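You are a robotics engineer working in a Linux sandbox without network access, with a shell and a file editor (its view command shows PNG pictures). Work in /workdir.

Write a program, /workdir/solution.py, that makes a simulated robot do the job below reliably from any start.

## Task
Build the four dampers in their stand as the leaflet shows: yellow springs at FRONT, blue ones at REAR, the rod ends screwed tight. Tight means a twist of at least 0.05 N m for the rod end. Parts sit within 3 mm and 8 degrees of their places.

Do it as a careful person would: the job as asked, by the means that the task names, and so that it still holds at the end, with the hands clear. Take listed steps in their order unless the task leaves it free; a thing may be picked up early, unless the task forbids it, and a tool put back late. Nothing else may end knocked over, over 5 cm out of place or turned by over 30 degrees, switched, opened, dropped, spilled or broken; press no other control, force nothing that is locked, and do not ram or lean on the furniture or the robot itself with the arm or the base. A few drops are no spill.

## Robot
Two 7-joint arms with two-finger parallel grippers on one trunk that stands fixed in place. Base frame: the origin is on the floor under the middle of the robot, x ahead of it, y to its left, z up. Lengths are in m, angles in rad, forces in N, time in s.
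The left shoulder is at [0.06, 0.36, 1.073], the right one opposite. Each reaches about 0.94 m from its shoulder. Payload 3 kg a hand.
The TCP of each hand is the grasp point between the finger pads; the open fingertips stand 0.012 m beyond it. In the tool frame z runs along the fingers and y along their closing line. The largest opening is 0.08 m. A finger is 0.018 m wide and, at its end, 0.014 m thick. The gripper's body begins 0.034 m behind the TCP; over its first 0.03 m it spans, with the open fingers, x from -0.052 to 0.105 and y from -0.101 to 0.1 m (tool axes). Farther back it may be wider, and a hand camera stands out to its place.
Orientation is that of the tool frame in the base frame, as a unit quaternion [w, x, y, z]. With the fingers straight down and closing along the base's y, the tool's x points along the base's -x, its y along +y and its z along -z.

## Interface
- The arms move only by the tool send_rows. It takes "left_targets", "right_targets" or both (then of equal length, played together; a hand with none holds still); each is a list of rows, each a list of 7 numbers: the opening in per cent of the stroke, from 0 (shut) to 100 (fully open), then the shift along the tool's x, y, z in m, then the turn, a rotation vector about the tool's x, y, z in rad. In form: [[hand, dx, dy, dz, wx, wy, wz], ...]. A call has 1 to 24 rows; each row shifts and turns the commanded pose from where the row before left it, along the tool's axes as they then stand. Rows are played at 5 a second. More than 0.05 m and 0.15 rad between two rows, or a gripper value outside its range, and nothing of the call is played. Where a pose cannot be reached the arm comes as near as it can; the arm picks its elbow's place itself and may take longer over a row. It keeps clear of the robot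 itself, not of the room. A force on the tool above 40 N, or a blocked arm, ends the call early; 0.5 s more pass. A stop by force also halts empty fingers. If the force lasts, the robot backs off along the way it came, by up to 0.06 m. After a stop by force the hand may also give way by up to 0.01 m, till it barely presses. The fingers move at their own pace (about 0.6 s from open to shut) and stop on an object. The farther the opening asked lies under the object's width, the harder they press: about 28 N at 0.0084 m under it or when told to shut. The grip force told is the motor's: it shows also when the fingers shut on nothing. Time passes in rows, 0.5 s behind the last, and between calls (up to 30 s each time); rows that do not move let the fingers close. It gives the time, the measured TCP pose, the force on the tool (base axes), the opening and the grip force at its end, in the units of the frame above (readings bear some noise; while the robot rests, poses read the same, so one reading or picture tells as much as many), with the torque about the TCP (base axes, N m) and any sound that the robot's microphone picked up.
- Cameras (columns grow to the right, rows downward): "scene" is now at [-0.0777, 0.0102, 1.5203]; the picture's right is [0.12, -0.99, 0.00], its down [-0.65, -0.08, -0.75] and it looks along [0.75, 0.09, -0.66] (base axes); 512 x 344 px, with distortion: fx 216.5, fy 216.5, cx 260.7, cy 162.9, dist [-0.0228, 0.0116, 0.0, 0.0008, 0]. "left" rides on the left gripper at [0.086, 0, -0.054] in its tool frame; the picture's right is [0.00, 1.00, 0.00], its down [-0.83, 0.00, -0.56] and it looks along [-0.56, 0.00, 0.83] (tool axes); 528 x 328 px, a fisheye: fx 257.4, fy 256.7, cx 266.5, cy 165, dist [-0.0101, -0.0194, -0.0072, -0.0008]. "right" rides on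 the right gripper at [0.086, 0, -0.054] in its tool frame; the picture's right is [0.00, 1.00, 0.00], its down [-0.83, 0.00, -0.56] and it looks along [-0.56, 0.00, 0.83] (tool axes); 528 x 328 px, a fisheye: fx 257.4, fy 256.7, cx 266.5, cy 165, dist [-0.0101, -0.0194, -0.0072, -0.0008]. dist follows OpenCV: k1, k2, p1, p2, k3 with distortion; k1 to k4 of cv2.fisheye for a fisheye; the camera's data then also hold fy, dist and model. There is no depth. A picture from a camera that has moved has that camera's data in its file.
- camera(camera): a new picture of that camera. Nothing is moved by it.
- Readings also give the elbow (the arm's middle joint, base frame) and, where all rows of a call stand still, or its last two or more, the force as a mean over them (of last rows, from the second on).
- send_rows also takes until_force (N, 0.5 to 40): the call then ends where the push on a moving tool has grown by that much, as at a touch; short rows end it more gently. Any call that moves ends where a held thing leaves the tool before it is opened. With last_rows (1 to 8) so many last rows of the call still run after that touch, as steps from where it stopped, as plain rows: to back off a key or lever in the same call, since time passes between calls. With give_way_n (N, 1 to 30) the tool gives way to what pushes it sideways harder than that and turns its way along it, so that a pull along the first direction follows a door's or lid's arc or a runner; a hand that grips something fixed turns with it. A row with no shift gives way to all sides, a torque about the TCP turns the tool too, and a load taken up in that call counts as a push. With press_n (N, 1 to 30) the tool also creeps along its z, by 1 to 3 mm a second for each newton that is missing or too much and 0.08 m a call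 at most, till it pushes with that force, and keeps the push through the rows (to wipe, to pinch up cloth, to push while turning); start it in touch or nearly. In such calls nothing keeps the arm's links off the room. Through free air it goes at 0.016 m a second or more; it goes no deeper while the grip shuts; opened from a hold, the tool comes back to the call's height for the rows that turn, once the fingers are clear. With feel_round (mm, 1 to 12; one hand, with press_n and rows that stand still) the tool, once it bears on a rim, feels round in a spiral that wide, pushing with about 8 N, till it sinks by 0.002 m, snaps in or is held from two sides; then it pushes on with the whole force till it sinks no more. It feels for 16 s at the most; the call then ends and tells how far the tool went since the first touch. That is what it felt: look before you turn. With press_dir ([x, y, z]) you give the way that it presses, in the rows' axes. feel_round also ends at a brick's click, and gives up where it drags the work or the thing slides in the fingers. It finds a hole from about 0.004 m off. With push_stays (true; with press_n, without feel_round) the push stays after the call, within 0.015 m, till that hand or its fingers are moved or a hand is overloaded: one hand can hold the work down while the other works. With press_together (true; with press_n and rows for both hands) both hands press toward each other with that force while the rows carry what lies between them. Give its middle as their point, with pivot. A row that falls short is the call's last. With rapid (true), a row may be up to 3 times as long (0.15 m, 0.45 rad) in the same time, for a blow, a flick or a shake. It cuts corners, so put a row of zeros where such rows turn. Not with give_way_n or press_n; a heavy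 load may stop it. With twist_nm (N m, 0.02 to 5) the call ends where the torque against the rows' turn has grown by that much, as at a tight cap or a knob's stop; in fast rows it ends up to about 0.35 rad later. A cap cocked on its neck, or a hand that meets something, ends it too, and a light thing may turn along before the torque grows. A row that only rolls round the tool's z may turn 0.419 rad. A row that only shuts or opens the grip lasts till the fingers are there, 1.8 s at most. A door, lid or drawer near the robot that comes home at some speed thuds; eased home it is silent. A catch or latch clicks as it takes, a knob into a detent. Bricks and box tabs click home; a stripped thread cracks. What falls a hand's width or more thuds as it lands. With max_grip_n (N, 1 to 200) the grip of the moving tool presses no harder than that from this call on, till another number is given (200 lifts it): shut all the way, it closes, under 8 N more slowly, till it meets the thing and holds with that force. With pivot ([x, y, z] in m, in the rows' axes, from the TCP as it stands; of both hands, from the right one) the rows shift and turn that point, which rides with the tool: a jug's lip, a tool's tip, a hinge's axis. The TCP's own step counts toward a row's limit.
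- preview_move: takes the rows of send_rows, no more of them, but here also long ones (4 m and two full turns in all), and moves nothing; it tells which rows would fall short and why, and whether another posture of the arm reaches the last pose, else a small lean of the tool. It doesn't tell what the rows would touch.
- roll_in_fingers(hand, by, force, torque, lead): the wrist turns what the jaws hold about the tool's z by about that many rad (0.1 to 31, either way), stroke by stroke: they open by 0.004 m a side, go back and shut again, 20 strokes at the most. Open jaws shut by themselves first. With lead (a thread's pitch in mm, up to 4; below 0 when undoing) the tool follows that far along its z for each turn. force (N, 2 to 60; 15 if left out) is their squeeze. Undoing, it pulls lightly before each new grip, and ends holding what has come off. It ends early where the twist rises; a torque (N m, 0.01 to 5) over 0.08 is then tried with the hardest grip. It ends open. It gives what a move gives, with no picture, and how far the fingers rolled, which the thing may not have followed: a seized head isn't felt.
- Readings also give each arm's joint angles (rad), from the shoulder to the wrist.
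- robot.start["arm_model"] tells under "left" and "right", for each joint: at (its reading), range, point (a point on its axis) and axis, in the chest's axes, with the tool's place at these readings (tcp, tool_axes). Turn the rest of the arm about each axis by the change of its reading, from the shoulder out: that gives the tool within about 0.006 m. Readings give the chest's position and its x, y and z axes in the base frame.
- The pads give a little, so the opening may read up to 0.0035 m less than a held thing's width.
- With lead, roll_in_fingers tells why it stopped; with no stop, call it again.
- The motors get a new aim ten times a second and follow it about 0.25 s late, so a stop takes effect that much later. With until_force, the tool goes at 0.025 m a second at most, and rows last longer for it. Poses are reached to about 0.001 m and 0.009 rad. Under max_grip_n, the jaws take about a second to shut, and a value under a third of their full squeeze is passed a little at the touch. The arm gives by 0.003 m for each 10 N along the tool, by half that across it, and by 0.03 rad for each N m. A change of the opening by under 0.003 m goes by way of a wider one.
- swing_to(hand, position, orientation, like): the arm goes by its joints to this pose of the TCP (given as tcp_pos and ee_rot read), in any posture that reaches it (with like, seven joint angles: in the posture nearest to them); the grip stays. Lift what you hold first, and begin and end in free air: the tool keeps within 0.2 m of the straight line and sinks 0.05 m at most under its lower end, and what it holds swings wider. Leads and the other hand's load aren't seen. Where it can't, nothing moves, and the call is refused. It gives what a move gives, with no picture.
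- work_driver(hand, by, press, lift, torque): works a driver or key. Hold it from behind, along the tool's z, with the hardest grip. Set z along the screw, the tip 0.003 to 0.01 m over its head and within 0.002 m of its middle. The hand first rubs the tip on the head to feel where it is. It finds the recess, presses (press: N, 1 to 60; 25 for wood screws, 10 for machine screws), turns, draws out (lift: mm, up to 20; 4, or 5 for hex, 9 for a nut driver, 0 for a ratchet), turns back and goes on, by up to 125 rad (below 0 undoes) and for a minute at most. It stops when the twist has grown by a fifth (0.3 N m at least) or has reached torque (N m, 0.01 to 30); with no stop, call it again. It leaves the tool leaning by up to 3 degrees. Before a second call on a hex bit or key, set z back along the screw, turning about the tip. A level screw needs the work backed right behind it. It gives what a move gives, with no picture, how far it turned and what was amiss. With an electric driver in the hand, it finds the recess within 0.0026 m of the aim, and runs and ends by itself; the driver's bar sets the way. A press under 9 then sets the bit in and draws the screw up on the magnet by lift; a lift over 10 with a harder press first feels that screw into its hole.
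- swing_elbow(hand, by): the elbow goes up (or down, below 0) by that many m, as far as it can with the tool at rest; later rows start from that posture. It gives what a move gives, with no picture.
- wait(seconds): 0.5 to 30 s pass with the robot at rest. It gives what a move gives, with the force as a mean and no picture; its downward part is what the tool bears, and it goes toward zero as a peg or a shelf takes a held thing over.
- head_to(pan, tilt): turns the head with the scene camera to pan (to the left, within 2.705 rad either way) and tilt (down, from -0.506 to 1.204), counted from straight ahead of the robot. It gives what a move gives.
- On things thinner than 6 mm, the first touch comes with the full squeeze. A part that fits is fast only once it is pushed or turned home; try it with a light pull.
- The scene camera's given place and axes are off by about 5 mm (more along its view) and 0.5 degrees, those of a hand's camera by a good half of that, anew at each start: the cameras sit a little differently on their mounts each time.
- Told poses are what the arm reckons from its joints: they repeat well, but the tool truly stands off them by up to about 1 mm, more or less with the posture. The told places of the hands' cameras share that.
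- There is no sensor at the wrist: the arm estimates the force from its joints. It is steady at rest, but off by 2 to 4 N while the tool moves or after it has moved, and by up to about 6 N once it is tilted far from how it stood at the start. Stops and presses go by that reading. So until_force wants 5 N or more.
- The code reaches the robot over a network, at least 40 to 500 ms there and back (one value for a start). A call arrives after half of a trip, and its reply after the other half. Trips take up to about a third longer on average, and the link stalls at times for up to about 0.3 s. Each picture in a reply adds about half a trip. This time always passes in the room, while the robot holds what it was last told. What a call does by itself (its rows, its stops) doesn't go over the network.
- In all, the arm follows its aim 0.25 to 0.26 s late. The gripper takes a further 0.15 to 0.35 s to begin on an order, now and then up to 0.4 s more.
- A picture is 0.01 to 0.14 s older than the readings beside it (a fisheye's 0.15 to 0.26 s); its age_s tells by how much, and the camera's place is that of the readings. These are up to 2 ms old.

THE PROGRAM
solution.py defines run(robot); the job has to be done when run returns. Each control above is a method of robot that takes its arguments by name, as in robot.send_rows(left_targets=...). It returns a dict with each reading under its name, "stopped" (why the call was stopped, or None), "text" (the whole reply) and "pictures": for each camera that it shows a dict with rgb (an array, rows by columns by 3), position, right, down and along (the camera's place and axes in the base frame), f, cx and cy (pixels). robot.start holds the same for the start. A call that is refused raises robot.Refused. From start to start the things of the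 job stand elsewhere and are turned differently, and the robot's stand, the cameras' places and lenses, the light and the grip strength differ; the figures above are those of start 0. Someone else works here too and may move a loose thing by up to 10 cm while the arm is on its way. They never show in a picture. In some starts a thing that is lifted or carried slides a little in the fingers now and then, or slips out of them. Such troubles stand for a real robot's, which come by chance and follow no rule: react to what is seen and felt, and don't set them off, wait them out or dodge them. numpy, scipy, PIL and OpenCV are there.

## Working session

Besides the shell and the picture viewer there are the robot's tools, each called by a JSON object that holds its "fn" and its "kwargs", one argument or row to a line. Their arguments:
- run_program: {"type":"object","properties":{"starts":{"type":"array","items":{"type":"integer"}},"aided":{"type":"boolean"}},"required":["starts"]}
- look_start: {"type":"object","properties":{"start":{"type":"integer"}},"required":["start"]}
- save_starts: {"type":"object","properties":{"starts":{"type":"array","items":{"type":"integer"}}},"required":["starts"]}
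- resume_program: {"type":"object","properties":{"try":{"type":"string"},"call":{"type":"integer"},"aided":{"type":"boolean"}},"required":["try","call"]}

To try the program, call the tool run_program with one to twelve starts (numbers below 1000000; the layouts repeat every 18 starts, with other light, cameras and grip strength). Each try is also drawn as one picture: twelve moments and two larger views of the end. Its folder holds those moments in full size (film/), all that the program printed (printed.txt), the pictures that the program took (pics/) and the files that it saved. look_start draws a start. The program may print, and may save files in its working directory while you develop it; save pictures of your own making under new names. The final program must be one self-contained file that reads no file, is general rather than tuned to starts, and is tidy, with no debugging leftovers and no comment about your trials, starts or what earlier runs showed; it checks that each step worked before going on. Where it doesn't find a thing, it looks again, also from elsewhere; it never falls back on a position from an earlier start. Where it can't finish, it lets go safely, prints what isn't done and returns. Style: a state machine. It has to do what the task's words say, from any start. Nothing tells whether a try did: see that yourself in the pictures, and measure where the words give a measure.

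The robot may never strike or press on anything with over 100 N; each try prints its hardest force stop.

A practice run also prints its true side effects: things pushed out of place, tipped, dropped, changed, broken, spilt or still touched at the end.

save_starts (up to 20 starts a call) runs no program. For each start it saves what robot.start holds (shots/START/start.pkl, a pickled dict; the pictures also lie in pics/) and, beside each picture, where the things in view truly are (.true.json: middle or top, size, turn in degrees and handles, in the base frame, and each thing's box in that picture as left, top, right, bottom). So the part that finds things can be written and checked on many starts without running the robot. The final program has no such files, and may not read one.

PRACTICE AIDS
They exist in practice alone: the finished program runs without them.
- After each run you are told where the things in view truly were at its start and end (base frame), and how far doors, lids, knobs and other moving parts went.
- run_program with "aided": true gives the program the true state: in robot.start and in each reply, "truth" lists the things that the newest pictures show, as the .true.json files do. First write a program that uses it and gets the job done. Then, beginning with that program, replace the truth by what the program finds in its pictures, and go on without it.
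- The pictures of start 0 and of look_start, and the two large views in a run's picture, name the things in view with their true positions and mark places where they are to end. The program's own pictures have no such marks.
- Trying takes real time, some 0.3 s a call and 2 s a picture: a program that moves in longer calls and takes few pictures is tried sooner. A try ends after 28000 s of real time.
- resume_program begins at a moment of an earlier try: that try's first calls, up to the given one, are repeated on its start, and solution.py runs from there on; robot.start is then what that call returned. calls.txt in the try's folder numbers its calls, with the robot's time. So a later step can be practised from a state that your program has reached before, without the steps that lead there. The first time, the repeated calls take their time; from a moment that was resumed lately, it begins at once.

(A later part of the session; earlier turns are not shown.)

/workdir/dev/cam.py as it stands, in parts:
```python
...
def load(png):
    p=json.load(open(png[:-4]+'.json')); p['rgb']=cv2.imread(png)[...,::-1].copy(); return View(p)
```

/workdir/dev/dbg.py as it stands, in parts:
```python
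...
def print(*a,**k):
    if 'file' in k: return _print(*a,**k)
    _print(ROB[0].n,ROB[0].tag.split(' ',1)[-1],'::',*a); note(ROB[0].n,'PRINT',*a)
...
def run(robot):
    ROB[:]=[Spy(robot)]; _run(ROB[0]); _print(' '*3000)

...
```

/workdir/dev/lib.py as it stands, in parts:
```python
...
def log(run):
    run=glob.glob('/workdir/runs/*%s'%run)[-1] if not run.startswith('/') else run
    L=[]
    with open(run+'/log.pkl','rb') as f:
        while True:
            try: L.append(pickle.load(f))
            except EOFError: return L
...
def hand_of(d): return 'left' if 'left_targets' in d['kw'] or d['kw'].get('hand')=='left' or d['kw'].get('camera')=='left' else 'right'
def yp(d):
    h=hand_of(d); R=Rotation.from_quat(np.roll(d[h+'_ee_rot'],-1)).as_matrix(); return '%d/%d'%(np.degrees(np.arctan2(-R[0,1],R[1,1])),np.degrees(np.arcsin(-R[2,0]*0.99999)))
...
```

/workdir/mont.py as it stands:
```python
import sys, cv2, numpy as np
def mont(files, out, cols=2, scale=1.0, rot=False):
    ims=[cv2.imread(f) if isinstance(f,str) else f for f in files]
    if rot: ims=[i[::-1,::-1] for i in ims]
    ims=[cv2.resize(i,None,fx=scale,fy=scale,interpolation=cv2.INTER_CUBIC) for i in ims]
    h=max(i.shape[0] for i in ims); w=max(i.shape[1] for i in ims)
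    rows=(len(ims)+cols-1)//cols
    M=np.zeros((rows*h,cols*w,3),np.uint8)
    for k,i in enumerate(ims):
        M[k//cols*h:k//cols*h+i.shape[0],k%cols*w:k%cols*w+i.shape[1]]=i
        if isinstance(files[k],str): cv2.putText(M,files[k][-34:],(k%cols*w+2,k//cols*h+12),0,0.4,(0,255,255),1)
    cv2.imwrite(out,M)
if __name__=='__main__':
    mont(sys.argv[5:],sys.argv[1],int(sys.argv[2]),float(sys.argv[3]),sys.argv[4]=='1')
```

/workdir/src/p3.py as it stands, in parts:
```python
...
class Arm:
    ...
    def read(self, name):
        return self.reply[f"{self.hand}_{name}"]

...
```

View /workdir/tmp/a.png

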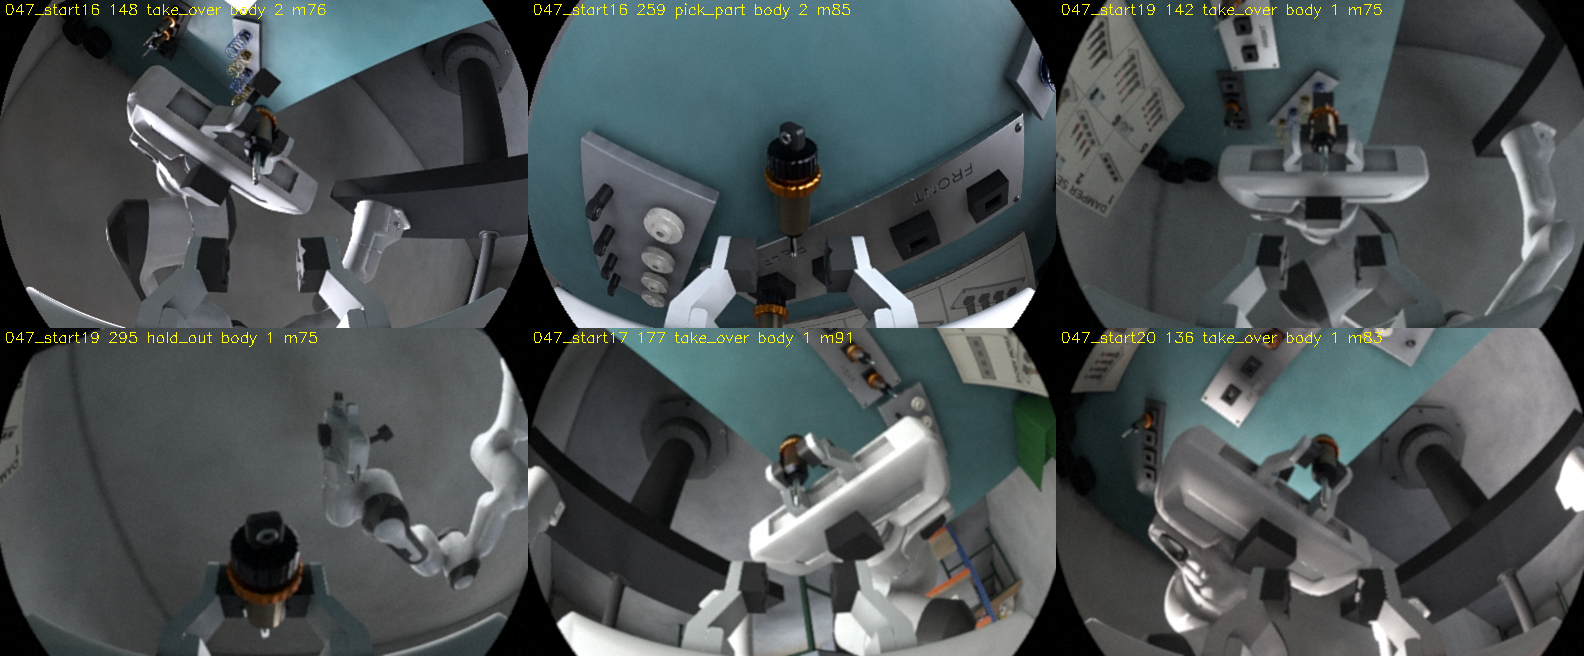

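```bash
cd /workdir && python3 - <<'E'
exec(open('/workdir/dev/lib.py').read())
def J(run,ns):
    for d in log(run):
        if d['n'] in ns and 'left_tcp_pos' in d:
            h=hand_of(d); print(run[-2:],d['n'],d['tag'].split()[0],h[0],np.round(np.array(d[h+'_tcp_pos'])*1e3),yp(d),np.array(d[h+'_joint angles']),np.array(d[h+'_elbow']),(d['stopped'] or '')[30:70],d[h+'_contact_force'] if d['stopped'] else '')
J('047_start19',[137,151,294,308,414,416,418,419,420,421,434]); J('047_start22',[159,160,239,245,246,259]); J('047_start20',[133,134,146,147]); J('047_start16',[268,282,316,317,318,319,395]); J('047_start17',range(385,389))
s=pickle.load(open('shots/0/start.pkl','rb')); print([j['range'] for j in s['arm_model']['left']['joints']] if 'joints' in s['arm_model']['left'] else s['arm_model']['left'])
L=log('047_start21'); last=None
for d in L:
    if 148<d['n']<175:
        S=sorted((np.round(np.array(t['centre'])*1e3).astype(int).tolist() for t in d['truth'] if 'damper spring' in t['name']),key=lambda c:c[1])
        if S!=last and len(S)==4: print(d['n'],d['tag'],S,np.array(d.get('left_tcp_pos',0))*1e3,d.get('left_gripper_width'),d.get('stopped')); last=S
E
```

```text
19 137 hold_out l [651.  35. 971.] -90/89 [-0.41  0.75  0.75  1.87  1.41  1.08 -2.48] [0.32 0.41 1.26]  
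19 151 take_over l [650. 156. 970.] -89/89 [-0.59  0.69  0.68  1.94  1.3   1.26 -2.45] [0.3  0.46 1.28]  
19 294 hold_out r [651.  35. 970.] 90/89 [-0.34  0.86  0.85  1.79  1.42  0.93 -2.48] [ 0.34 -0.39  1.24]  
19 308 take_over r [650. -85. 970.] 89/89 [-0.55  0.76  0.8   1.92  1.33  1.11 -2.47] [ 0.31 -0.45  1.26]  
19 414 pick_part l [ 660. -102.  754.] 43/0 [ 0.58  1.12  0.12  1.13 -0.14  0.9   1.48] [0.32 0.18 1.14]  
19 416 pick_part l [ 660. -102.  754.] 43/0 [ 0.58  1.12  0.12  1.13 -0.13  0.9   1.48] [0.32 0.18 1.14]  
19 418 hold_out l [ 660. -103.  930.] 43/0 [ 0.57  0.83  0.13  1.19 -0.1   1.14  1.47] [0.3  0.19 1.23]  
19 419 hold_out l [649.  35. 969.] 0/0 [ 0.26  0.49  0.28  1.68 -0.16  0.99  0.6 ] [0.26 0.28 1.32]  
19 420 hold_out l [649.  36. 970.] -89/89 [-0.82  1.37  1.34  1.96  0.61  0.55 -2.15] [0.33 0.54 1.12]  
19 434 take_over l [647.  91. 969.] -90/89 [-0.92  1.27  1.29  1.99  0.69  0.69 -2.19] [0.31 0.56 1.15] the arm was blocked (forearm on somethin [-0.6, 1.4, -0.2]
22 159 hold_out l [651.  35. 970.] 0/0 [ 0.35  0.49  0.18  1.66 -0.1   1.02  0.56] [0.26 0.27 1.31]  
22 160 hold_out l [650.  34. 970.] -89/85 [-0.72  1.08  1.19  1.92  0.96  0.69 -2.25] [0.33 0.5  1.2 ]  the held thing left the tool; the comma [0.1, -3.0, -0.7]
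22 239 pick_part l [650. -84. 754.] 38/0 [ 0.55  1.04  0.13  1.29 -0.15  0.82  1.4 ] [0.32 0.19 1.16]  
22 245 hold_out l [650.  35. 970.] -89/89 [-0.82  1.38  1.34  1.95  0.6   0.55 -2.14] [0.33 0.53 1.12]  
22 259 take_over l [648.  92. 970.] -90/89 [-0.92  1.27  1.29  1.99  0.67  0.68 -2.18] [0.31 0.56 1.14] the arm was blocked (forearm on somethin [0.2, -2.2, 1.3]
20 133 hold_out l [650.  35. 970.] -89/85 [-0.49  0.77  0.87  1.9   1.31  0.94 -2.43] [0.32 0.43 1.26]  
20 146 take_over l [650.  35. 970.] -89/85 [-0.49  0.77  0.87  1.89  1.31  0.94 -2.43] [0.32 0.43 1.26]  
20 147 take_over l [650. 154. 980.] -89/85 [-0.69  0.68  0.81  1.96  1.2   1.15 -2.39] [0.29 0.47 1.28]  
16 268 hold_out r [651.  34. 970.] 89/89 [-0.55  1.13  1.17  1.82  1.09  0.65 -2.4 ] [ 0.36 -0.45  1.18]  
16 282 take_over r [650. -85. 970.] 89/89 [-0.8   1.04  1.14  1.94  1.    0.84 -2.36] [ 0.32 -0.52  1.2 ]  
16 316 pick_part r [817. -29. 796.] -9/17 [ 0.51  1.19 -0.13  0.97 -0.09  0.75  0.69] [ 0.35 -0.21  1.11]  
16 318 pick_part r [817. -27. 784.] -9/17 [ 0.51  1.22 -0.13  0.94 -0.09  0.74  0.7 ] [ 0.35 -0.21  1.1 ]  
16 319 pick_part r [819. -29. 770.] -8/16 [ 0.5   1.28 -0.12  0.87 -0.09  0.78  0.69] [ 0.35 -0.21  1.09]  the force on the tool changed by as muc [-1.5, 0.5, 0.3]
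16 395 pick_part r [819. -28. 771.] -7/16 [ 0.49  1.27 -0.11  0.87 -0.1   0.78  0.67] [ 0.35 -0.21  1.09]  the force on the tool changed by as muc [-2.4, 0.5, 0.3]
17 385 pick_part l [795.  88. 850.] -67/5 [ 0.17  1.16  0.29  0.82 -0.09  1.24 -0.84] [0.37 0.28 1.13]  
17 387 pick_part l [794.  87. 840.] -67/5 [ 0.17  1.16  0.29  0.84 -0.09  1.22 -0.84] [0.37 0.28 1.12]  
17 388 pick_part l [792.  92. 837.] -67/6 [ 0.16  1.14  0.3   0.9  -0.09  1.18 -0.85] [0.37 0.29 1.13] the force on the tool changed by as much [0.0, 0.1, 2.1]
{'at': [-0.13788, -0.13561, 0.01361, 2.43212, 0.00297, 0.84509, -0.12706], 'range': [[-2.86234, 2.86234], [-1.72788, 1.72788], [-2.86234, 2.86234], [0.10472, 3.03687], [-2.86234, 2.86234], [-0.57596, 3.12414], [-3.64774, 2.07694]], 'point': [[0.06, 0.36, 0.0], [0.06, 0.36, 0.0], [0.0177, 0.3541, 0.3131], [0.0988, 0.3642, 0.3242], [0.4381, 0.407, 0.1311], [0.4381, 0.407, 0.1311], [0.5254, 0.4181, 0.0241]], 'axis': [[0.0, 0.0, -1.0], [-0.1374, 0.9905, 0.0], [0.1339, 0.0186, -0.9908], [-0.124, 0.9923, 0.0018], [-0.742, -0.094, 0.6638], [-0.126, 0.992, -0.0004], [0.0001, 0.0004, 1.0]], 'slides': [False, False, False, False, False, False, False], 'tcp': [0.5254, 0.418, -0.0759], 'tool_axes': [[-1.0, 0.0008, 0.0001], [0.0008, 1.0, -0.0004], [-0.0001, -0.0004, -1.0]]}
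149 pick_part body 0 [[693, 134, 778], [690, 178, 778], [687, 222, 778], [684, 266, 778]] [738.5 187.8 804.3] 0.0609 None
154 pick_part body 0 [[613, 137, 758], [620, 180, 759], [670, 224, 778], [677, 268, 778]] [739.2 188.4 764.5] 0.0165 None
```

```bash
cd /workdir && wc -l src/*.py && cat src/c0.py && ls runs | tail -20
```

```text
   69 src/c0.py
   56 src/p0.py
  192 src/p1.py
  277 src/p2.py
  272 src/p3.py
  611 src/p4.py
 1477 total
# ---------------------------------------------------------------- the robot, the bench and the parts

STROKE = 0.08
WRIST_MIDDLE = 0.785
CAMERA_PLACE = np.array([0.086, 0.0, -0.054])
CAMERA_AXES = np.array([[0.0, 1.0, 0.0], [-0.829, 0.0, -0.559], [-0.559, 0.0, 0.829]]).T

BENCH_MIDDLE = np.array([0.735, 0.035, 0.74])
BENCH_HALF = np.array([0.185, 0.52])
CARRY_HEIGHT = BENCH_MIDDLE[2] + 0.19
MEETING_PLACE = BENCH_MIDDLE + [-0.085, 0.0, 0.23]
GRID_STEP = 0.002
TILE = 13

SOCKET_PITCH = 0.056
TRAY_PITCH = 0.044
TRAY_HEIGHT = 0.012
TRAY_RIM = np.array([0.028, 0.024, 0.0])  # how far a tray reaches round a peg
STAND_HEIGHT = 0.02
BLOCK_HALF = np.array([0.012, 0.014, 0.0065])
LUG_HALF = np.array([0.005, 0.0025, 0.001])
PLATE_HALF = np.array([0.0415, 0.1245, 0.002])
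# How far a fit may change the stand's x, y, z and yaw, and the camera's place and axes.
STAND_AND_MOUNT = [0.02, 0.02, 0.0003, 0.1] + [0.003] * 3 + [0.006] * 3
STAND_ONLY = [0.002, 0.002, 0.0003, 0.005] + [0.00001] * 6

BLACK, WHITE, ORANGE, YELLOW, BLUE, METAL, WHITE_WALL = range(7)

# shape: cylinders as height of the middle, radius, half length (mm), axis (1 is y, 2 is z) and colour.
# tray, seat: the foot's height over the stand's top. entry: how far the part slides down to its seat.
# grip, low_grip: the TCP's height over the foot, for a hand that puts the part on and one that passes it on.
# jaws: open, on the part, asked for. match: the least for a find. fallen: its leans at rest after a fall.
Kind = namedtuple("Kind", "shape hand tray seat entry grip low_grip jaws match fallen")
KINDS = {
    "body": Kind([(25.2, 12.6, 2.5, 2, ORANGE), (5.5, 5.5, 3.5, 1, BLACK), (16, 10.6, 4.7, 2, BLACK),
                  (44, 8.6, 16.5, 2, METAL), (64.3, 5.4, 3.9, 2, BLACK), (82, 1.8, 14, 2, WHITE)],
                 "left", -0.015, -0.011, 0.011, 0.066, 0.04, (0.028, 0.017, 0.009), 0.48, (1.4, 1.72)),
    "yellow spring": Kind([(26, 11.8, 25.2, 2, YELLOW)],
                          "left", -0.008, 0.018, 0.068, 0.041, 0.014, (0.034, 0.0235, 0.018), 0.55, (1.57, 0)),
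    "blue spring": Kind([(26, 11.8, 25.2, 2, BLUE)],
                        "left", -0.008, 0.018, 0.068, 0.041, 0.014, (0.034, 0.0235, 0.018), 0.55, (1.57, 0)),
    "cup": Kind([(6.8, 12.5, 3.05, 2, WHITE), (11, 5.8, 1.5, 2, WHITE)],
                "right", -0.008, 0.066, 0.02, 0.014, 0.003, (0.034, 0.025, 0.019), 0.76, (0, 1.57, 3.14)),
    "rod end": Kind([(6.7, 4.4, 6.7, 2, BLACK), (18.9, 6.1, 3.05, 1, BLACK)],
                    "right", -0.008, 0.083, 0.003, 0.016, -0.002, (0.022, 0.0088, 0.0), 0.62, (1.6, 0)),
}
# Between the fingers a cup's top lies in shadow; its wall stands out.
HELD_CUP = [(6.7, 12.5, 2.8, 2, WHITE_WALL)]

# The leaflet's stages, each a list of steps. Sockets count from the FRONT end of the stand.
STAGES = [[("body", socket) for socket in (3, 2, 1, 0)],
          [("yellow spring", 1), ("yellow spring", 0), ("blue spring", 3), ("blue spring", 2)],
          [("cup", socket) for socket in range(4)],
          [("rod end", socket) for socket in range(4)],
          [("tightening", socket) for socket in (3, 2, 1, 0)],
          [("inspection", socket) for socket in range(4)]]
STEPS = sum(STAGES, [])
# Where a part that catches is tried, in mm toward the camera and to its side.
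NUDGES = [(0.6, 0), (1.8, 0), (-0.6, 0), (0.6, 1.2), (0.6, -1.2), (2.9, 0), (-1.7, 0), (1.8, 1), (1.8, -1)]
PATIENCE = 10  # setbacks at one step
WORST_COST, DETOUR_COST = 100, 30  # of a grasp

THREAD_LEAD = 0.0007 / (2 * np.pi)
THREAD_TRAVEL = 0.004
EYE_DIAGONAL = 0.0145
RUNNING_GAP, TIGHTENING_GAP = 0.0112, 0.0087
SNUG, TIGHT = 0.028, 0.075  # N m


040_start10
040_start11
041_start0
041_start11
041_start18
041_start29
042_start10
043_start10
044_start10
045_start11
046_start12
046_start13
046_start14
046_start15
047_start16
047_start17
047_start19
047_start20
047_start21
047_start22
```

```bash
cd /workdir && sed -n 1,420p src/p4.py
```

```text
# ---------------------------------------------------------------- the job

class Job:
    """The state machine. Each state is a method that gives the next state."""

    def __init__(self, robot):
        self.robot = robot
        self.arms = {hand: Arm(robot, hand) for hand in HANDS}
        self.arm = self.arms["left"]
        self.stand = {}  # the stand's x, y, z and yaw, as each arm sees them
        self.step = STEPS[0]
        self.done = set()
        self.setbacks = Counter()
        self.stock = []  # the parts seen on the bench
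        self.pegs = []  # the parts as they have stood in their trays
        self.grasp = None
        self.after_pick = None  # the state that takes over the picked part
        self.held = None  # the part between the fingers, in the tool frame
        self.eye = None  # the rod end that is being screwed down

    def run(self):
        state = self.find_stand
        while state:
            try:
                state = state()
            except (Trouble, self.robot.Refused) as trouble:
                print(f"{state.__name__}: {trouble}")
                if state == self.finish:
                    break
                self.setbacks[self.step] += 1
                state = self.recover if self.setbacks[self.step] < PATIENCE + 4 else self.finish
        for what, socket in STEPS:
            if (what, socket) not in self.done:
                print(f"Not done: {what} of damper {socket + 1}, counted from FRONT.")
        if len(self.done) == len(STEPS):
            print("All four dampers are built and tight.")

    # ------------------------------------------------------------ what is where

    def seat(self, kind, socket, view=None):
        """A part where it belongs. A view ties that place to the arm's present posture."""
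        stand = self.stand[self.arm.hand]
        if view:
            seen, _, share = fit_stand([view], stand, STAND_ONLY)
            stand = seen if share > 0.45 else stand
        axes = turn(UP * (stand[3] + np.pi / 2))
        return Part(kind, stand[:3] + axes @ [(1.5 - socket) * SOCKET_PITCH, 0, KINDS[kind].seat], axes)

    def built(self, socket):
        """The kinds in a socket, from the bottom up."""
        return [kind for kind in KINDS if (kind, socket) in self.done]

    def obstacles(self, part, open_socket=None):
        """Points of all that a hand with this part must miss, but for what stands in one socket."""
        stand = self.stand[self.arm.hand]
        plate = shifts_within(PLATE_HALF * [1, 1, 0], 0.0104, turn(UP * stand[3])) - 2 * BLOCK_HALF[2] * UP
        leaflet = BENCH_MIDDLE + [BENCH_HALF[0] + 0.01, 0, 0.15] + shifts_within((0, 0.22, 0.15), 0.02)
        points = [stand[:3] + plate, leaflet]
        points += [other.hull() for other in self.stock if other is not part]
        for peg in self.pegs:
            if not part.stands() or np.linalg.norm(peg.foot - part.foot) > 0.15:
                base = np.r_[peg.foot[:2], BENCH_MIDDLE[2] + TRAY_HEIGHT]
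                points += [base + shifts_within((1, 1, 0), 1 / 3, peg.axes * TRAY_RIM), [base + UP * TRAY_HEIGHT]]
        for socket in range(4):
            points.append(self.seat("body", socket).at(-KINDS["body"].seat) + shifts_within((0.013, 0.013, 0), 0.013))
            points += [self.seat(kind, socket).hull() for kind in self.built(socket) if socket != open_socket]
        return np.concatenate(points)

    def hand_for(self, place):
        """The arm that reaches a place more easily."""
        return max(HANDS, key=lambda hand: self.arms[hand].slack(place, tool_axes()))

    # ------------------------------------------------------------ looking

    def survey(self):
        """Pictures of this arm's half of the bench, from other places after each setback."""
        side, attempt, views = SIDE[self.arm.hand], self.setbacks[self.step], []
        self.arm.rise()
        self.arm.opening = STROKE
        for ahead, aside, yaw in ((-0.155, 0.36, 0.0), (-0.04, 0.26, -0.3), (-0.12, 0.1, 0.0)):
            place = BENCH_MIDDLE + [ahead, aside * side, 0.24] + 0.04 * min(attempt, 1) * heading(2.4 * attempt)
            self.arm.travel(place, tool_axes(yaw * side + 0.4 * np.sin(2 * attempt), 0.05))
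            views.append(self.arm.look())
        return views

    def without_dampers(self, views):
        """Blinds views to what is built already."""
        for view, socket in product(views, range(4)):
            if self.built(socket):
                view.hide(np.concatenate([self.seat(kind, socket).hull(0.004) for kind in self.built(socket)]))
        return views

    def without_known(self, views):
        """Blinds views also to the parts in the trays."""
        for view, part in product(views, self.stock):
            view.hide(part.hull(0.002))
        return self.without_dampers(views)

    def spot(self, views, kind, floor, leans):
        middle = BENCH_MIDDLE + [0, 0.45 * BENCH_HALF[1] * SIDE[self.arm.hand], 0]
        return spot_parts(views, resting_poses(kind, floor, leans), middle, BENCH_HALF * [1, 0.55])

    def take_stock(self, hand):
        """Notes the parts in the trays on one side of the bench. Gives the views."""
        self.use(hand)
        views = self.without_dampers(self.survey())
        self.stock = [part for part in self.stock if KINDS[part.kind].hand != hand]
        for kind in KINDS:
            if KINDS[kind].hand == hand and any(step[0] == kind and step not in self.done for step in STEPS):
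                self.stock += tray_row(self.spot(views, kind, self.stand[hand][2] + KINDS[kind].tray, [0]), self.pegs)
        self.pegs += [part for part in self.stock
                      if all(np.linalg.norm(part.foot - peg.foot) > 0.01 for peg in self.pegs)]
        return views

    def look_round(self, place):
        """Pictures of a place from three sides."""
        arm, views = self.arm, []
        arm.rise()
        arm.opening = STROKE
        for yaw in arm.azimuth(place) + np.array([-0.9, 0, 0.9]) + 0.3 * np.sin(2 * self.setbacks[self.step]):
            spot, axes = np.r_[place[:2], CARRY_HEIGHT] - 0.015 * heading(yaw), tool_axes(yaw, 0.1)
            arm.travel(spot - heading(arm.azimuth(spot)) * max(0.02 - arm.slack(spot, axes), 0), axes)
            views.append(arm.look())
        return views

    def next_seat(self, kind, socket, view):
        """Where a part goes on the damper as it stands in this view, which has to be about upright."""
        seat, below = self.seat(kind, socket, view), self.built(socket)
        if below:
            damper = stack(below, seat)
            found = best_match([view], [damper], shifts_within((0.0015, 0.0015, 0), 0.0005))
            if found.match < 0.45 and view.sees(damper.hull()).mean() > 0.7:
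                raise Trouble("the damper does not stand upright")
        if "cup" in below:
            cup = stack(["cup"], seat)
            found = best_match([view], [cup], shifts_within((0.002, 0.002, 0), 0.0005))
            found = fit_part([view], found, np.array([0.001, 0.001, 0.0002, 0.01, 0.01, 0.0]))
            if found.confirmed():
                return seat.posed(seat.foot + 0.7 * (found.foot - cup.foot) * [1, 1, 0])
        return seat

    def measure_held(self, view):
        """Finds how the part sits in the fingers: it may have slid or tipped since it was taken."""
        place, axes = self.arm.pose()
        part = self.held.posed(place - axes @ self.grasp.axes.T @ self.grasp.place, axes @ self.grasp.axes.T)
        frame = turn(UP * self.arm.yaw_of(place, axes))
        pivot = (place - part.foot) @ part.axes[:, 2]
        if part.kind == "cup":
            part = Part("cup", part.foot, part.axes, HELD_CUP)
        found = find_in_fingers(view, part, frame, pivot)
        if found.match > 0.35:
            self.note_held(found)

    # ------------------------------------------------------------ handling

    def use(self, hand):
        """Gives the bench to one arm."""
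        self.arm, other = self.arms[hand], self.arms[OTHER[hand]]
        if np.linalg.norm(other.aim - self.arm.aim) < 0.15:
            other.set_jaws(self.grasp.opening)
            other.move(other.aim - 0.12 * other.axes[:, 2], step=0.01)
        other.park()
        if self.held is None and abs(self.arm.read("joint angles")[2]) > 0.7:
            self.arm.park()
        return self.arm

    def in_hand(self):
        place, axes = self.arm.pose()
        return self.held.posed(place + axes @ self.held.foot, axes @ self.held.axes)

    def note_held(self, part):
        place, axes = self.arm.pose()
        self.held = part.posed((part.foot - place) @ axes, axes.T @ part.axes)

    def close_on(self, grasp):
        """Brings a hand that hovers over a part to its grasp and shuts it."""
        arm, place = self.arms[grasp.hand], grasp.hand_at(grasp.part)[0]
        arm.move(place, step=0.005, until_force=15)
        arm.settle(place)
        arm.set_jaws(KINDS[grasp.part.kind].jaws[2])
        if not arm.holds(grasp):
            raise Trouble(f"the fingers did not get the {grasp.part.kind}")
        self.arm, self.grasp = arm, grasp
        self.note_held(grasp.part)

    def check_grip(self):
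        if not self.arm.holds(self.grasp):
            raise Trouble(f"the {self.held.kind} slipped out of the fingers")

    def lift_out(self):
        self.arm.move(self.arm.aim + UP * 0.03, step=0.008)
        self.check_grip()

    def carry_low(self, place, axes):
        """Carries the part to a pose. It stays low while it has room, so that it cannot fall far."""
        arm, obstacles, hull = self.arm, self.obstacles(self.grasp.part), self.held.hull()
        level = np.r_[place[:2], arm.aim[2]]

        def has_room(pose):
            return (arm.slack(*pose) > 0.012 and clearance(*pose, arm.width(), obstacles) > 0.007
                    and cdist(pose[0] + hull @ pose[1].T, obstacles).min() > 0.012)

        def route(bend):
            poses = [(spot, arm.axes) for spot in np.linspace(arm.aim, bend, 5)]
            poses += zip(np.linspace(bend, level, 41), arm.turning(level, axes, 40))
            free = list(takewhile(has_room, poses))
            left_over = np.linalg.norm(free[-1][0] - level) if len(free) > 5 else np.inf
            return left_over + 0.5 * np.linalg.norm(bend - arm.aim), bend, free

        sidesteps = [arm.aim + 0.04 * heading(angle) for angle in middles(0, 2 * np.pi, 12)]
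        cost, bend, free = min(map(route, [arm.aim] + sidesteps), key=lambda found: found[0])
        trays_known = len(self.pegs) in (8, 16)
        if trays_known and cost < np.linalg.norm(level - arm.aim):
            arm.move(bend, step=0.01)
            self.check_grip()
            arm.move(*free[-1], step=0.02)
            self.check_grip()
        if np.linalg.norm(level - arm.aim) < 0.003:
            arm.move(place, axes)
        else:
            arm.travel(place, axes)

    def let_go(self):
        """Takes the load off the part, then opens."""
        self.arm.push(self.arm.pose()[0] + UP * 0.0004)
        self.arm.set_jaws(KINDS[self.held.kind].jaws[0])
        self.held = None

    def set_down(self, goal):
        axes = self.grasp.hand_at(goal)[1]
        place = goal.foot - axes @ self.held.foot
        self.arm.travel(np.r_[place[:2], CARRY_HEIGHT], axes)
        if self.arm.push(place + UP * 0.016, step=0.005, until_force=15):
            self.arm.settle(place + UP * 0.016)
            self.arm.lower(place)
        self.let_go()
        self.arm.rise()

    def lifts_damper(self, socket):
        """Tries with a light pull whether the rod end has taken the thread."""
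        arm, rest = self.arm, self.arm.pose()[0]
        views = []
        for height in (0.002, 0.007):
            arm.push(rest + UP * height)
            views.append(arm.look())
        lifted = rose_with_hand(*views, stack(self.built(socket)[1:], self.seat("rod end", socket)))
        if lifted:
            arm.lower(rest)
        return lifted

    # ------------------------------------------------------------ planning

    def plan_to_seat(self, part, giving=None):
        """Plans to put a part on the step's damper; giving is the grasp of a hand that holds it out."""
        goals = self.seat(*self.step).spins(2 if part.kind == "body" else 36)
        giver = giving and hand_hull(*giving.hand_at(part), KINDS[part.kind].jaws[1])
        arm = self.arms[OTHER[giving.hand] if giving else self.hand_for(part.foot)]
        return plan_grasp(arm, part, top_grips(part, bool(giving)), goals, self.obstacles(part, self.step[1]), giver)

    def plan_to_pass(self, part):
        """Plans to take up a fallen part by its lower end and to hold its top out to the other hand."""
        obstacles, grasps, plans = self.obstacles(part), [], []
        ways = [part, part.turned(turn(UP * np.pi), part.length / 2)] if "spring" in part.kind else [part]
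        for arm, way in product(self.arms.values(), ways):
            grips = fallen_grips(way, KINDS[part.kind].low_grip, 0.1 if part.kind == "rod end" else 0.4)
            grasps += rate_grips(arm, way, grips, obstacles)
        for grasp in sorted(grasps, key=lambda grasp: grasp.cost):
            if plans and grasp.cost + 8 > min(cheapest(plans).cost, WORST_COST):
                break
            pitch = np.clip(np.arctan2(-grasp.axes[2, 0], -grasp.axes[2, 2]), -np.pi / 2, np.pi / 2)
            if part.kind == "body" and pitch < 0:  # the camera has to see the lug from below
                continue
            axes = tool_axes(-SIDE[grasp.hand] * np.sign(pitch) * np.pi / 2, pitch) @ grasp.axes.T
            goal = part.posed(MEETING_PLACE - axes @ grasp.place, axes)
            plans.append(grasp._replace(goal=goal, cost=grasp.cost + self.plan_to_seat(goal, grasp).cost))
        return cheapest(plans)

    def plan_to_shift(self, part):
        """Plans to lay a fallen part that is hard to get at on a clear spot, its top away from the robot."""
        obstacles, middle, plans = self.obstacles(part), part.length / 2, []
        height = BENCH_MIDDLE[2] + part.at(middle)[2] - part.hull()[:, 2].min()
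        spots = np.r_[MEETING_PLACE[:2], height] + shifts_within((0.02, 0.12, 0), 0.02)
        spot = spots[(cdist(spots, obstacles).min(1).clip(0, 0.07) + 0.1 * spots[:, 0]).argmax()]
        skews = [0, -0.3, 0.3, -0.6, 0.6, -0.9, 0.9] + [-1.57, 1.57] * (part.kind != "body")
        for arm, skew in product(self.arms.values(), skews if part.lies() else [0]):
            goals = [part.turned(turn(UP * (yaw - skew - part.bearing()))) for yaw in (-0.7, 0, 0.7)]
            goals = [goal.posed(goal.foot + spot - goal.at(middle)) for goal in goals]
            plan = plan_grasp(arm, part, fallen_grips(part, 0.95 * middle, 0.7, skew), goals, obstacles)
            plans.append(plan._replace(cost=plan.cost + skew_cost(part, skew, obstacles)))
        return cheapest(plans)

    def plan_for_stray(self, part):
        """Gives a grasp for a part outside its tray, and the state that follows the pick."""
        if part.stands():
            return self.plan_to_seat(part), self.carry_part
        direct, detour = self.plan_to_pass(part), self.plan_to_shift(part)
        if min(detour.cost + DETOUR_COST, WORST_COST) < direct.cost:
            return detour, self.lay_aside
        return direct, self.hold_out

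    # ------------------------------------------------------------ states: finding things

    def find_stand(self):
        """Measures the stand with one arm, and with it the mount of that arm's camera."""
        arm = self.use("left" if "right" in self.stand else "right")
        guess = spot_stand(self.survey())
        if guess is None:
            raise Trouble("the stand is not seen")
        side, views = SIDE[arm.hand], []
        for yaw, pitch, back in ((0, 0.4, 0.09), (0.9, 0, 0.02), (0, -0.15, 0.03), (-1.3, 0.2, 0.05), (-2.4, 0, 0.01)):
            arm.move(guess[:3] + [-0.01, 0.02 * side, 0.135] - back * heading(yaw * side), tool_axes(yaw * side, pitch))
            views.append(arm.look())
        guesses = [guess + np.r_[k * SOCKET_PITCH * heading(guess[3] + np.pi / 2), 0] for k in (-1, 0, 1)]
        stand, mount, share = max((fit_stand(views, near, STAND_AND_MOUNT) for near in guesses), key=lambda fit: fit[2])
        if share < 0.55:
            raise Trouble("the stand is not seen clearly")
        self.stand[arm.hand], arm.mount = stand, mount
        self.setbacks.clear()
        return self.next_step if len(self.stand) == 2 else self.find_stand

    def next_step(self):
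        """Takes the stages in their order. Within a stage, a step that keeps failing waits for the others."""
        given_up = [socket for (_, socket), count in self.setbacks.items() if count >= PATIENCE]
        for stage in STAGES:
            steps = [step for step in stage if step not in self.done and step[1] not in given_up]
            if steps:
                self.step = min(steps, key=lambda step: self.setbacks[step] > 3)
                return {"tightening": self.find_eye, "inspection": self.inspect}.get(self.step[0], self.find_part)
        return self.finish

    def find_part(self):
        """Chooses a part from its tray. One that is missing there is looked for first, while there is most room."""
        kind = self.step[0]
        if not any(part.kind == kind for part in self.stock):
            self.take_stock(KINDS[kind].hand)
        wanted = sum(step[0] == kind and step not in self.done for step in STEPS)
        at_hand = sum(part.kind == kind for part in self.stock)
        if at_hand == 0 or at_hand < wanted and self.setbacks[self.step] < 5:
            return self.find_stray
        return self.choose_part

    def choose_part(self):
        grasps = [self.plan_to_seat(part) for part in self.stock if part.kind == self.step[0]]
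        if not grasps:
            raise Trouble(f"no {self.step[0]} is seen that a hand can get at")
        self.grasp, self.after_pick = cheapest(grasps), self.carry_part
        return self.pick_part

    def find_stray(self):
        """Searches the whole bench for a part that has fallen or been moved."""
        kind, own = self.step[0], KINDS[self.step[0]].hand
        for hand in sorted(HANDS, key=lambda hand: hand != own):
            views = self.take_stock(hand)
            guesses = [guess for floor in (0, TRAY_HEIGHT - 0.002)
                       for guess in self.spot(self.without_known(views), kind, BENCH_MIDDLE[2] + floor, KINDS[kind].fallen)]
            for guess in sorted(guesses, key=lambda part: -part.match)[:3]:
                part = measure_stray(self.without_known(self.look_round(guess.at(guess.length / 2))), guess)
                if part.clear():
                    self.grasp, self.after_pick = self.plan_for_stray(part)
                    if self.grasp.cost < WORST_COST:
                        return self.pick_part
        return self.choose_part

    # ------------------------------------------------------------ states: putting a part on

    def pick_part(self):
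        grasp, part = self.grasp, self.grasp.part
        if grasp.cost > WORST_COST:
            raise Trouble(f"there is no room to take the {part.kind}")
        arm = self.use(grasp.hand)
        self.stock = [other for other in self.stock if other is not part]
        place, axes = grasp.hand_at(part)
        above = part.at(part.length + 0.03) - place if part.stands() else UP * 0.04
        arm.rise()
        arm.opening = grasp.opening
        arm.travel(place + above, axes)
        views = [arm.look()]
        found = best_match(views, [part], shifts_within((0.004, 0.004, 0), 0.0005))
        spread = np.array([0.002, 0.002, 0.0002, 0.002, 0.002, 0.05 * part.lies()])
        found = fit_part(views, found, spread, pivot=part.length / 2)
        if not found.confirmed():
            raise Trouble(f"the {part.kind} is no longer where it was")
        place, axes = grasp.hand_at(found)
        arm.move(place + 0.7 * above, axes)
        self.close_on(grasp._replace(part=found))
        return self.after_pick

    def carry_part(self):
        axes = self.grasp.hand_at(self.grasp.goal)[1]
        self.lift_out()
        self.carry_low(self.seat(*self.step).at(KINDS[self.step[0]].entry + 0.03) - axes @ self.held.foot, axes)
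        self.check_grip()
        return self.insert_part

    def insert_part(self):
        """Lowers the part to its seat; where it catches, looks again and tries a little to the side."""
        arm, (kind, socket) = self.arm, self.step
        entry, axes = KINDS[kind].entry, arm.axes
        nudges = [(ahead, aside, 0) for ahead, aside in NUDGES]
        if kind == "body":
            nudges[1:1] = [(0, 0, twist) for twist in (0.14, -0.14, 0.28, -0.28)]
        for ahead, aside, twist in nudges:
            view = arm.look()
            self.measure_held(view)
            if self.in_hand().lean() > 0.06:
                axes = tipped(axes @ self.held.axes[:, 2]).T @ axes
            turned = turn(UP * twist) @ axes
            place = (self.next_seat(kind, socket, view).foot - turned @ self.held.foot
                     + turn(UP * arm.yaw_of(arm.aim, axes)) @ [ahead, aside, 0] * MM)
            arm.settle(place + UP * (entry + 0.005), turned)
            high = arm.lower(place)
            self.check_grip()
            if high < 0.003 and (kind != "rod end" or self.lifts_damper(socket)):
                self.let_go()
                return self.check_part
            arm.move(place + UP * (max(entry, high) + 0.02), step=0.005)
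        raise Trouble(f"the {kind} does not go in")

    def check_part(self):
        arm, (kind, socket) = self.arm, self.step
```

```bash
cd /workdir && sed -n 420,611p src/p4.py
```

```text
        arm, (kind, socket) = self.arm, self.step
        arm.move(np.r_[arm.aim[:2], CARRY_HEIGHT - 0.035], step=0.008)
        view = arm.look()
        seat = self.seat(kind, socket, view)
        found = best_match([view], seat.spins(12 if kind == "rod end" else 1, np.pi),
                           shifts_within((0.0015, 0.0015, 0.001), 0.0005))
        if not found.confirmed():
            raise Trouble(f"the {kind} is not seen in its place")
        self.done.add(self.step)
        return self.next_step

    # ------------------------------------------------------------ states: screwing a rod end down

    def measure_eye(self):
        """Looks at the step's rod end with the nearer arm. Gives it and how far it is screwed down."""
        place = self.seat("rod end", self.step[1]).foot
        self.use(self.hand_for(place))
        views = self.look_round(place)
        seat = self.seat("rod end", self.step[1], views[1])
        eye = best_match(views, seat.spins(24, np.pi), shifts_within((0.0015, 0.0015, 0.003), 0.0005) - UP * 0.002)
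        eye = fit_part(views, eye, np.array([0.0005, 0.0005, 0.001, 0.005, 0.005, 0.1]))
        if not eye.confirmed():
            raise Trouble("the rod end is not seen on its rod")
        return eye, seat.foot[2] - eye.foot[2]

    def find_eye(self):
        self.eye, _ = self.measure_eye()
        self.arm.set_gap(RUNNING_GAP)
        return self.run_down

    def run_down(self):
        """Turns the rod end till it is snug, with the jaws as a spanner that is lifted off between half turns."""
        arm, socket = self.arm, self.step[1]
        first = arm.middle_yaw(self.eye.foot) + 2.5
        yaw, sunk = self.eye.yaw(), self.seat("rod end", socket).foot[2] - self.eye.foot[2]
        for _ in range(24):
            yaw, height = first - (first - yaw) % np.pi, 0.029 - np.clip(sunk, 0, THREAD_TRAVEL)
            arm.move(self.seat("rod end", socket).at(height + 0.014), tool_axes(yaw), swing=0.14)
            view = arm.look()
            seat = self.next_seat("rod end", socket, view)
            eye = best_match([view], seat.spins(24, np.pi), shifts_within((0.002, 0.002, 0.003), 0.0005) - UP * 0.002)
            if abs(wrap(eye.yaw() - yaw, np.pi)) > 0.4:
                yaw = eye.yaw()
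                continue
            place = seat.at(height)
            arm.settle(place + UP * 0.011)
            arm.push(place + UP * 0.005)
            if arm.pose()[0][2] - arm.aim[2] > 0.0018:
                raise Trouble("the jaws do not go over the rod end's eye")
            arm.move(place, step=0.003)
            while yaw > first - 3.55 and arm.twist() < SNUG and arm.width() < 0.0128:
                angle = arm.roll(min(0.3 if arm.twist() > 0.016 else 0.7, yaw - first + 3.6))
                yaw, sunk = yaw - angle, sunk + angle * THREAD_LEAD
            snug = arm.twist() >= SNUG or arm.width() >= 0.0128
            yaw = self.ease_off(0.35)
            if snug:
                return self.tighten
            arm.move(place + UP * 0.014, step=0.004)
        raise Trouble("the rod end does not run down")

    def ease_off(self, play):
        """Turns the jaws back till they bear no load, then to the middle of their play. Gives their yaw."""
        arm = self.arm
        for _ in range(12):
            if arm.read("grasp_force") < 1.5:
                break
            arm.roll(-0.1)
        yaw = arm.yaw_of(arm.aim, arm.axes) + play
        arm.move(arm.aim, tool_axes(yaw))
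        return yaw

    def tighten(self):
        """Turns on with narrower jaws till two readings in a row show the full twist."""
        arm, twists = self.arm, [0.0]
        last = arm.middle_yaw(arm.aim) - 2.55
        arm.set_gap(TIGHTENING_GAP)
        while min(twists[-2:]) < TIGHT and arm.width() < 0.0128 and arm.yaw_of(arm.aim, arm.axes) > last:
            arm.roll(0.08 if twists[-1] > 0.05 else 0.2)
            twists.append(arm.twist())
        self.ease_off(0.2)
        arm.move(arm.aim + UP * 0.014, step=0.004)
        if min(twists[-2:]) < 0.9 * TIGHT:
            raise Trouble("the rod end is not tight yet")
        self.done.add(self.step)
        return self.next_step

    def inspect(self):
        if self.measure_eye()[1] < THREAD_TRAVEL - 0.0015:
            self.done.discard(("tightening", self.step[1]))
            raise Trouble("the rod end is not all the way down")
        self.done.add(self.step)
        return self.next_step

    # ------------------------------------------------------------ states: after a mishap

    def recover(self):
        """Frees the hand: what it still holds goes back where it came from."""
        arm = self.use(self.arm.hand)
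        if self.held is not None and arm.holds(self.grasp):
            if self.after_pick == self.straighten:
                self.let_go()
            else:
                self.set_down(self.grasp.part)
        self.held = None
        arm.set_jaws(max(arm.opening, arm.width() + 0.008, 0.02) if arm.opening < 0.03 else arm.opening)
        arm.rise()
        self.stock = [part for part in self.stock if part.kind != self.step[0]]
        return self.examine if len(self.stand) == 2 else self.find_stand

    def examine(self):
        """Finds out what the step's socket holds, whether that is seated and whether it stands upright."""
        socket = self.step[1]
        self.use(self.hand_for(self.seat("body", socket).foot))
        hinge = self.seat("body", socket).at(0.0055)
        views = self.look_round(hinge)
        kinds = [kind for kind in KINDS if (kind, socket) in STEPS][:len(self.built(socket)) + 1]
        for kind in reversed(kinds):
            seat = self.seat(kind, socket)
            part, middle = find_on_damper(views, seat, hinge), seat.length / 2
            if not (part.confirmed() if (kind, socket) in self.done else part.clear()):
                self.done -= {(kind, socket), ("tightening", socket)}
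                continue
            axis = part.at(middle) - hinge
            lean, high = np.arccos(unit(axis)[2]), np.linalg.norm(axis) - (seat.at(middle) - hinge)[2]
            if self.setbacks[self.step] >= PATIENCE:
                break
            if high > 0.003 + 0.015 * lean and kind == self.step[0] != "rod end":
                self.grasp, self.after_pick = self.plan_to_seat(part), self.carry_part
                return self.pick_part
            self.done.add((kind, socket))
            if lean > 0.04:
                top = self.seat(self.built(socket)[:3][-1], socket)
                leaning = top.turned(tipped(axis), hinge[2] - top.foot[2])
                self.grasp = plan_grasp(self.arm, leaning, top_grips(leaning), [top], self.obstacles(top, socket))
                self.after_pick = self.straighten
                return self.pick_part
            break
        return self.next_step

    def straighten(self):
        """Swings a leaning damper upright by its top."""
        place, axes = self.grasp.hand_at(self.grasp.goal)
        self.arm.move(place + UP * 0.003, axes, step=0.002, swing=0.03)
        self.arm.lower(place)
        self.let_go()
        self.setbacks[self.step] += 1
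        return self.examine

    def hold_out(self):
        """Turns a fallen part's top toward the other hand."""
        self.lift_out()
        self.arm.travel(MEETING_PLACE, tool_axes())
        self.arm.move(*self.grasp.hand_at(self.grasp.goal))
        self.check_grip()
        if self.held.kind == "body":
            self.note_held(measure_lug(self.arm.look(), self.in_hand()))
        return self.take_over

    def take_over(self):
        """The other hand measures the part that is held out, and takes it from its top."""
        taker, part, views = self.arms[OTHER[self.arm.hand]], self.in_hand(), []
        taker.opening = self.grasp.opening
        for yaw in np.array([-2.3, -1.57, -0.8]) * SIDE[taker.hand]:
            taker.move(part.at(part.length + 0.06), tipped(part.axes[:, 2]) @ tool_axes(yaw))
            views.append(taker.look())
        found = best_match(views, [part], shifts_within((0.004, 0.004, 0.004), 0.0008))
        found = fit_part(views, found, np.array([0.002, 0.002, 0.002, 0.03, 0.03, 0.0]), pivot=part.length / 2)
        giving = self.grasp._replace(place=-self.held.foot @ self.held.axes, axes=self.held.axes.T)
        grasp = self.plan_to_seat(found if found.match > 0.4 else part, giving)
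        if grasp.cost > WORST_COST:
            raise Trouble(f"there is no room to take the {part.kind} over")
        place, axes = grasp.hand_at(grasp.part)
        taker.move(taker.aim, axes)
        taker.move(place + 0.03 * grasp.part.axes[:, 2], step=0.01)
        self.close_on(grasp)
        self.grasp = grasp._replace(part=grasp.goal.posed(np.r_[MEETING_PLACE[:2], BENCH_MIDDLE[2]]))  # to put it down
        self.use(taker.hand)
        return self.carry_part

    def lay_aside(self):
        self.set_down(self.grasp.goal)
        self.setbacks[self.step] += 1
        return self.next_step

    def finish(self):
        if self.held is not None:
            self.recover()
        self.use(self.arm.hand).park()


def run(robot):
    Job(robot).run()
```

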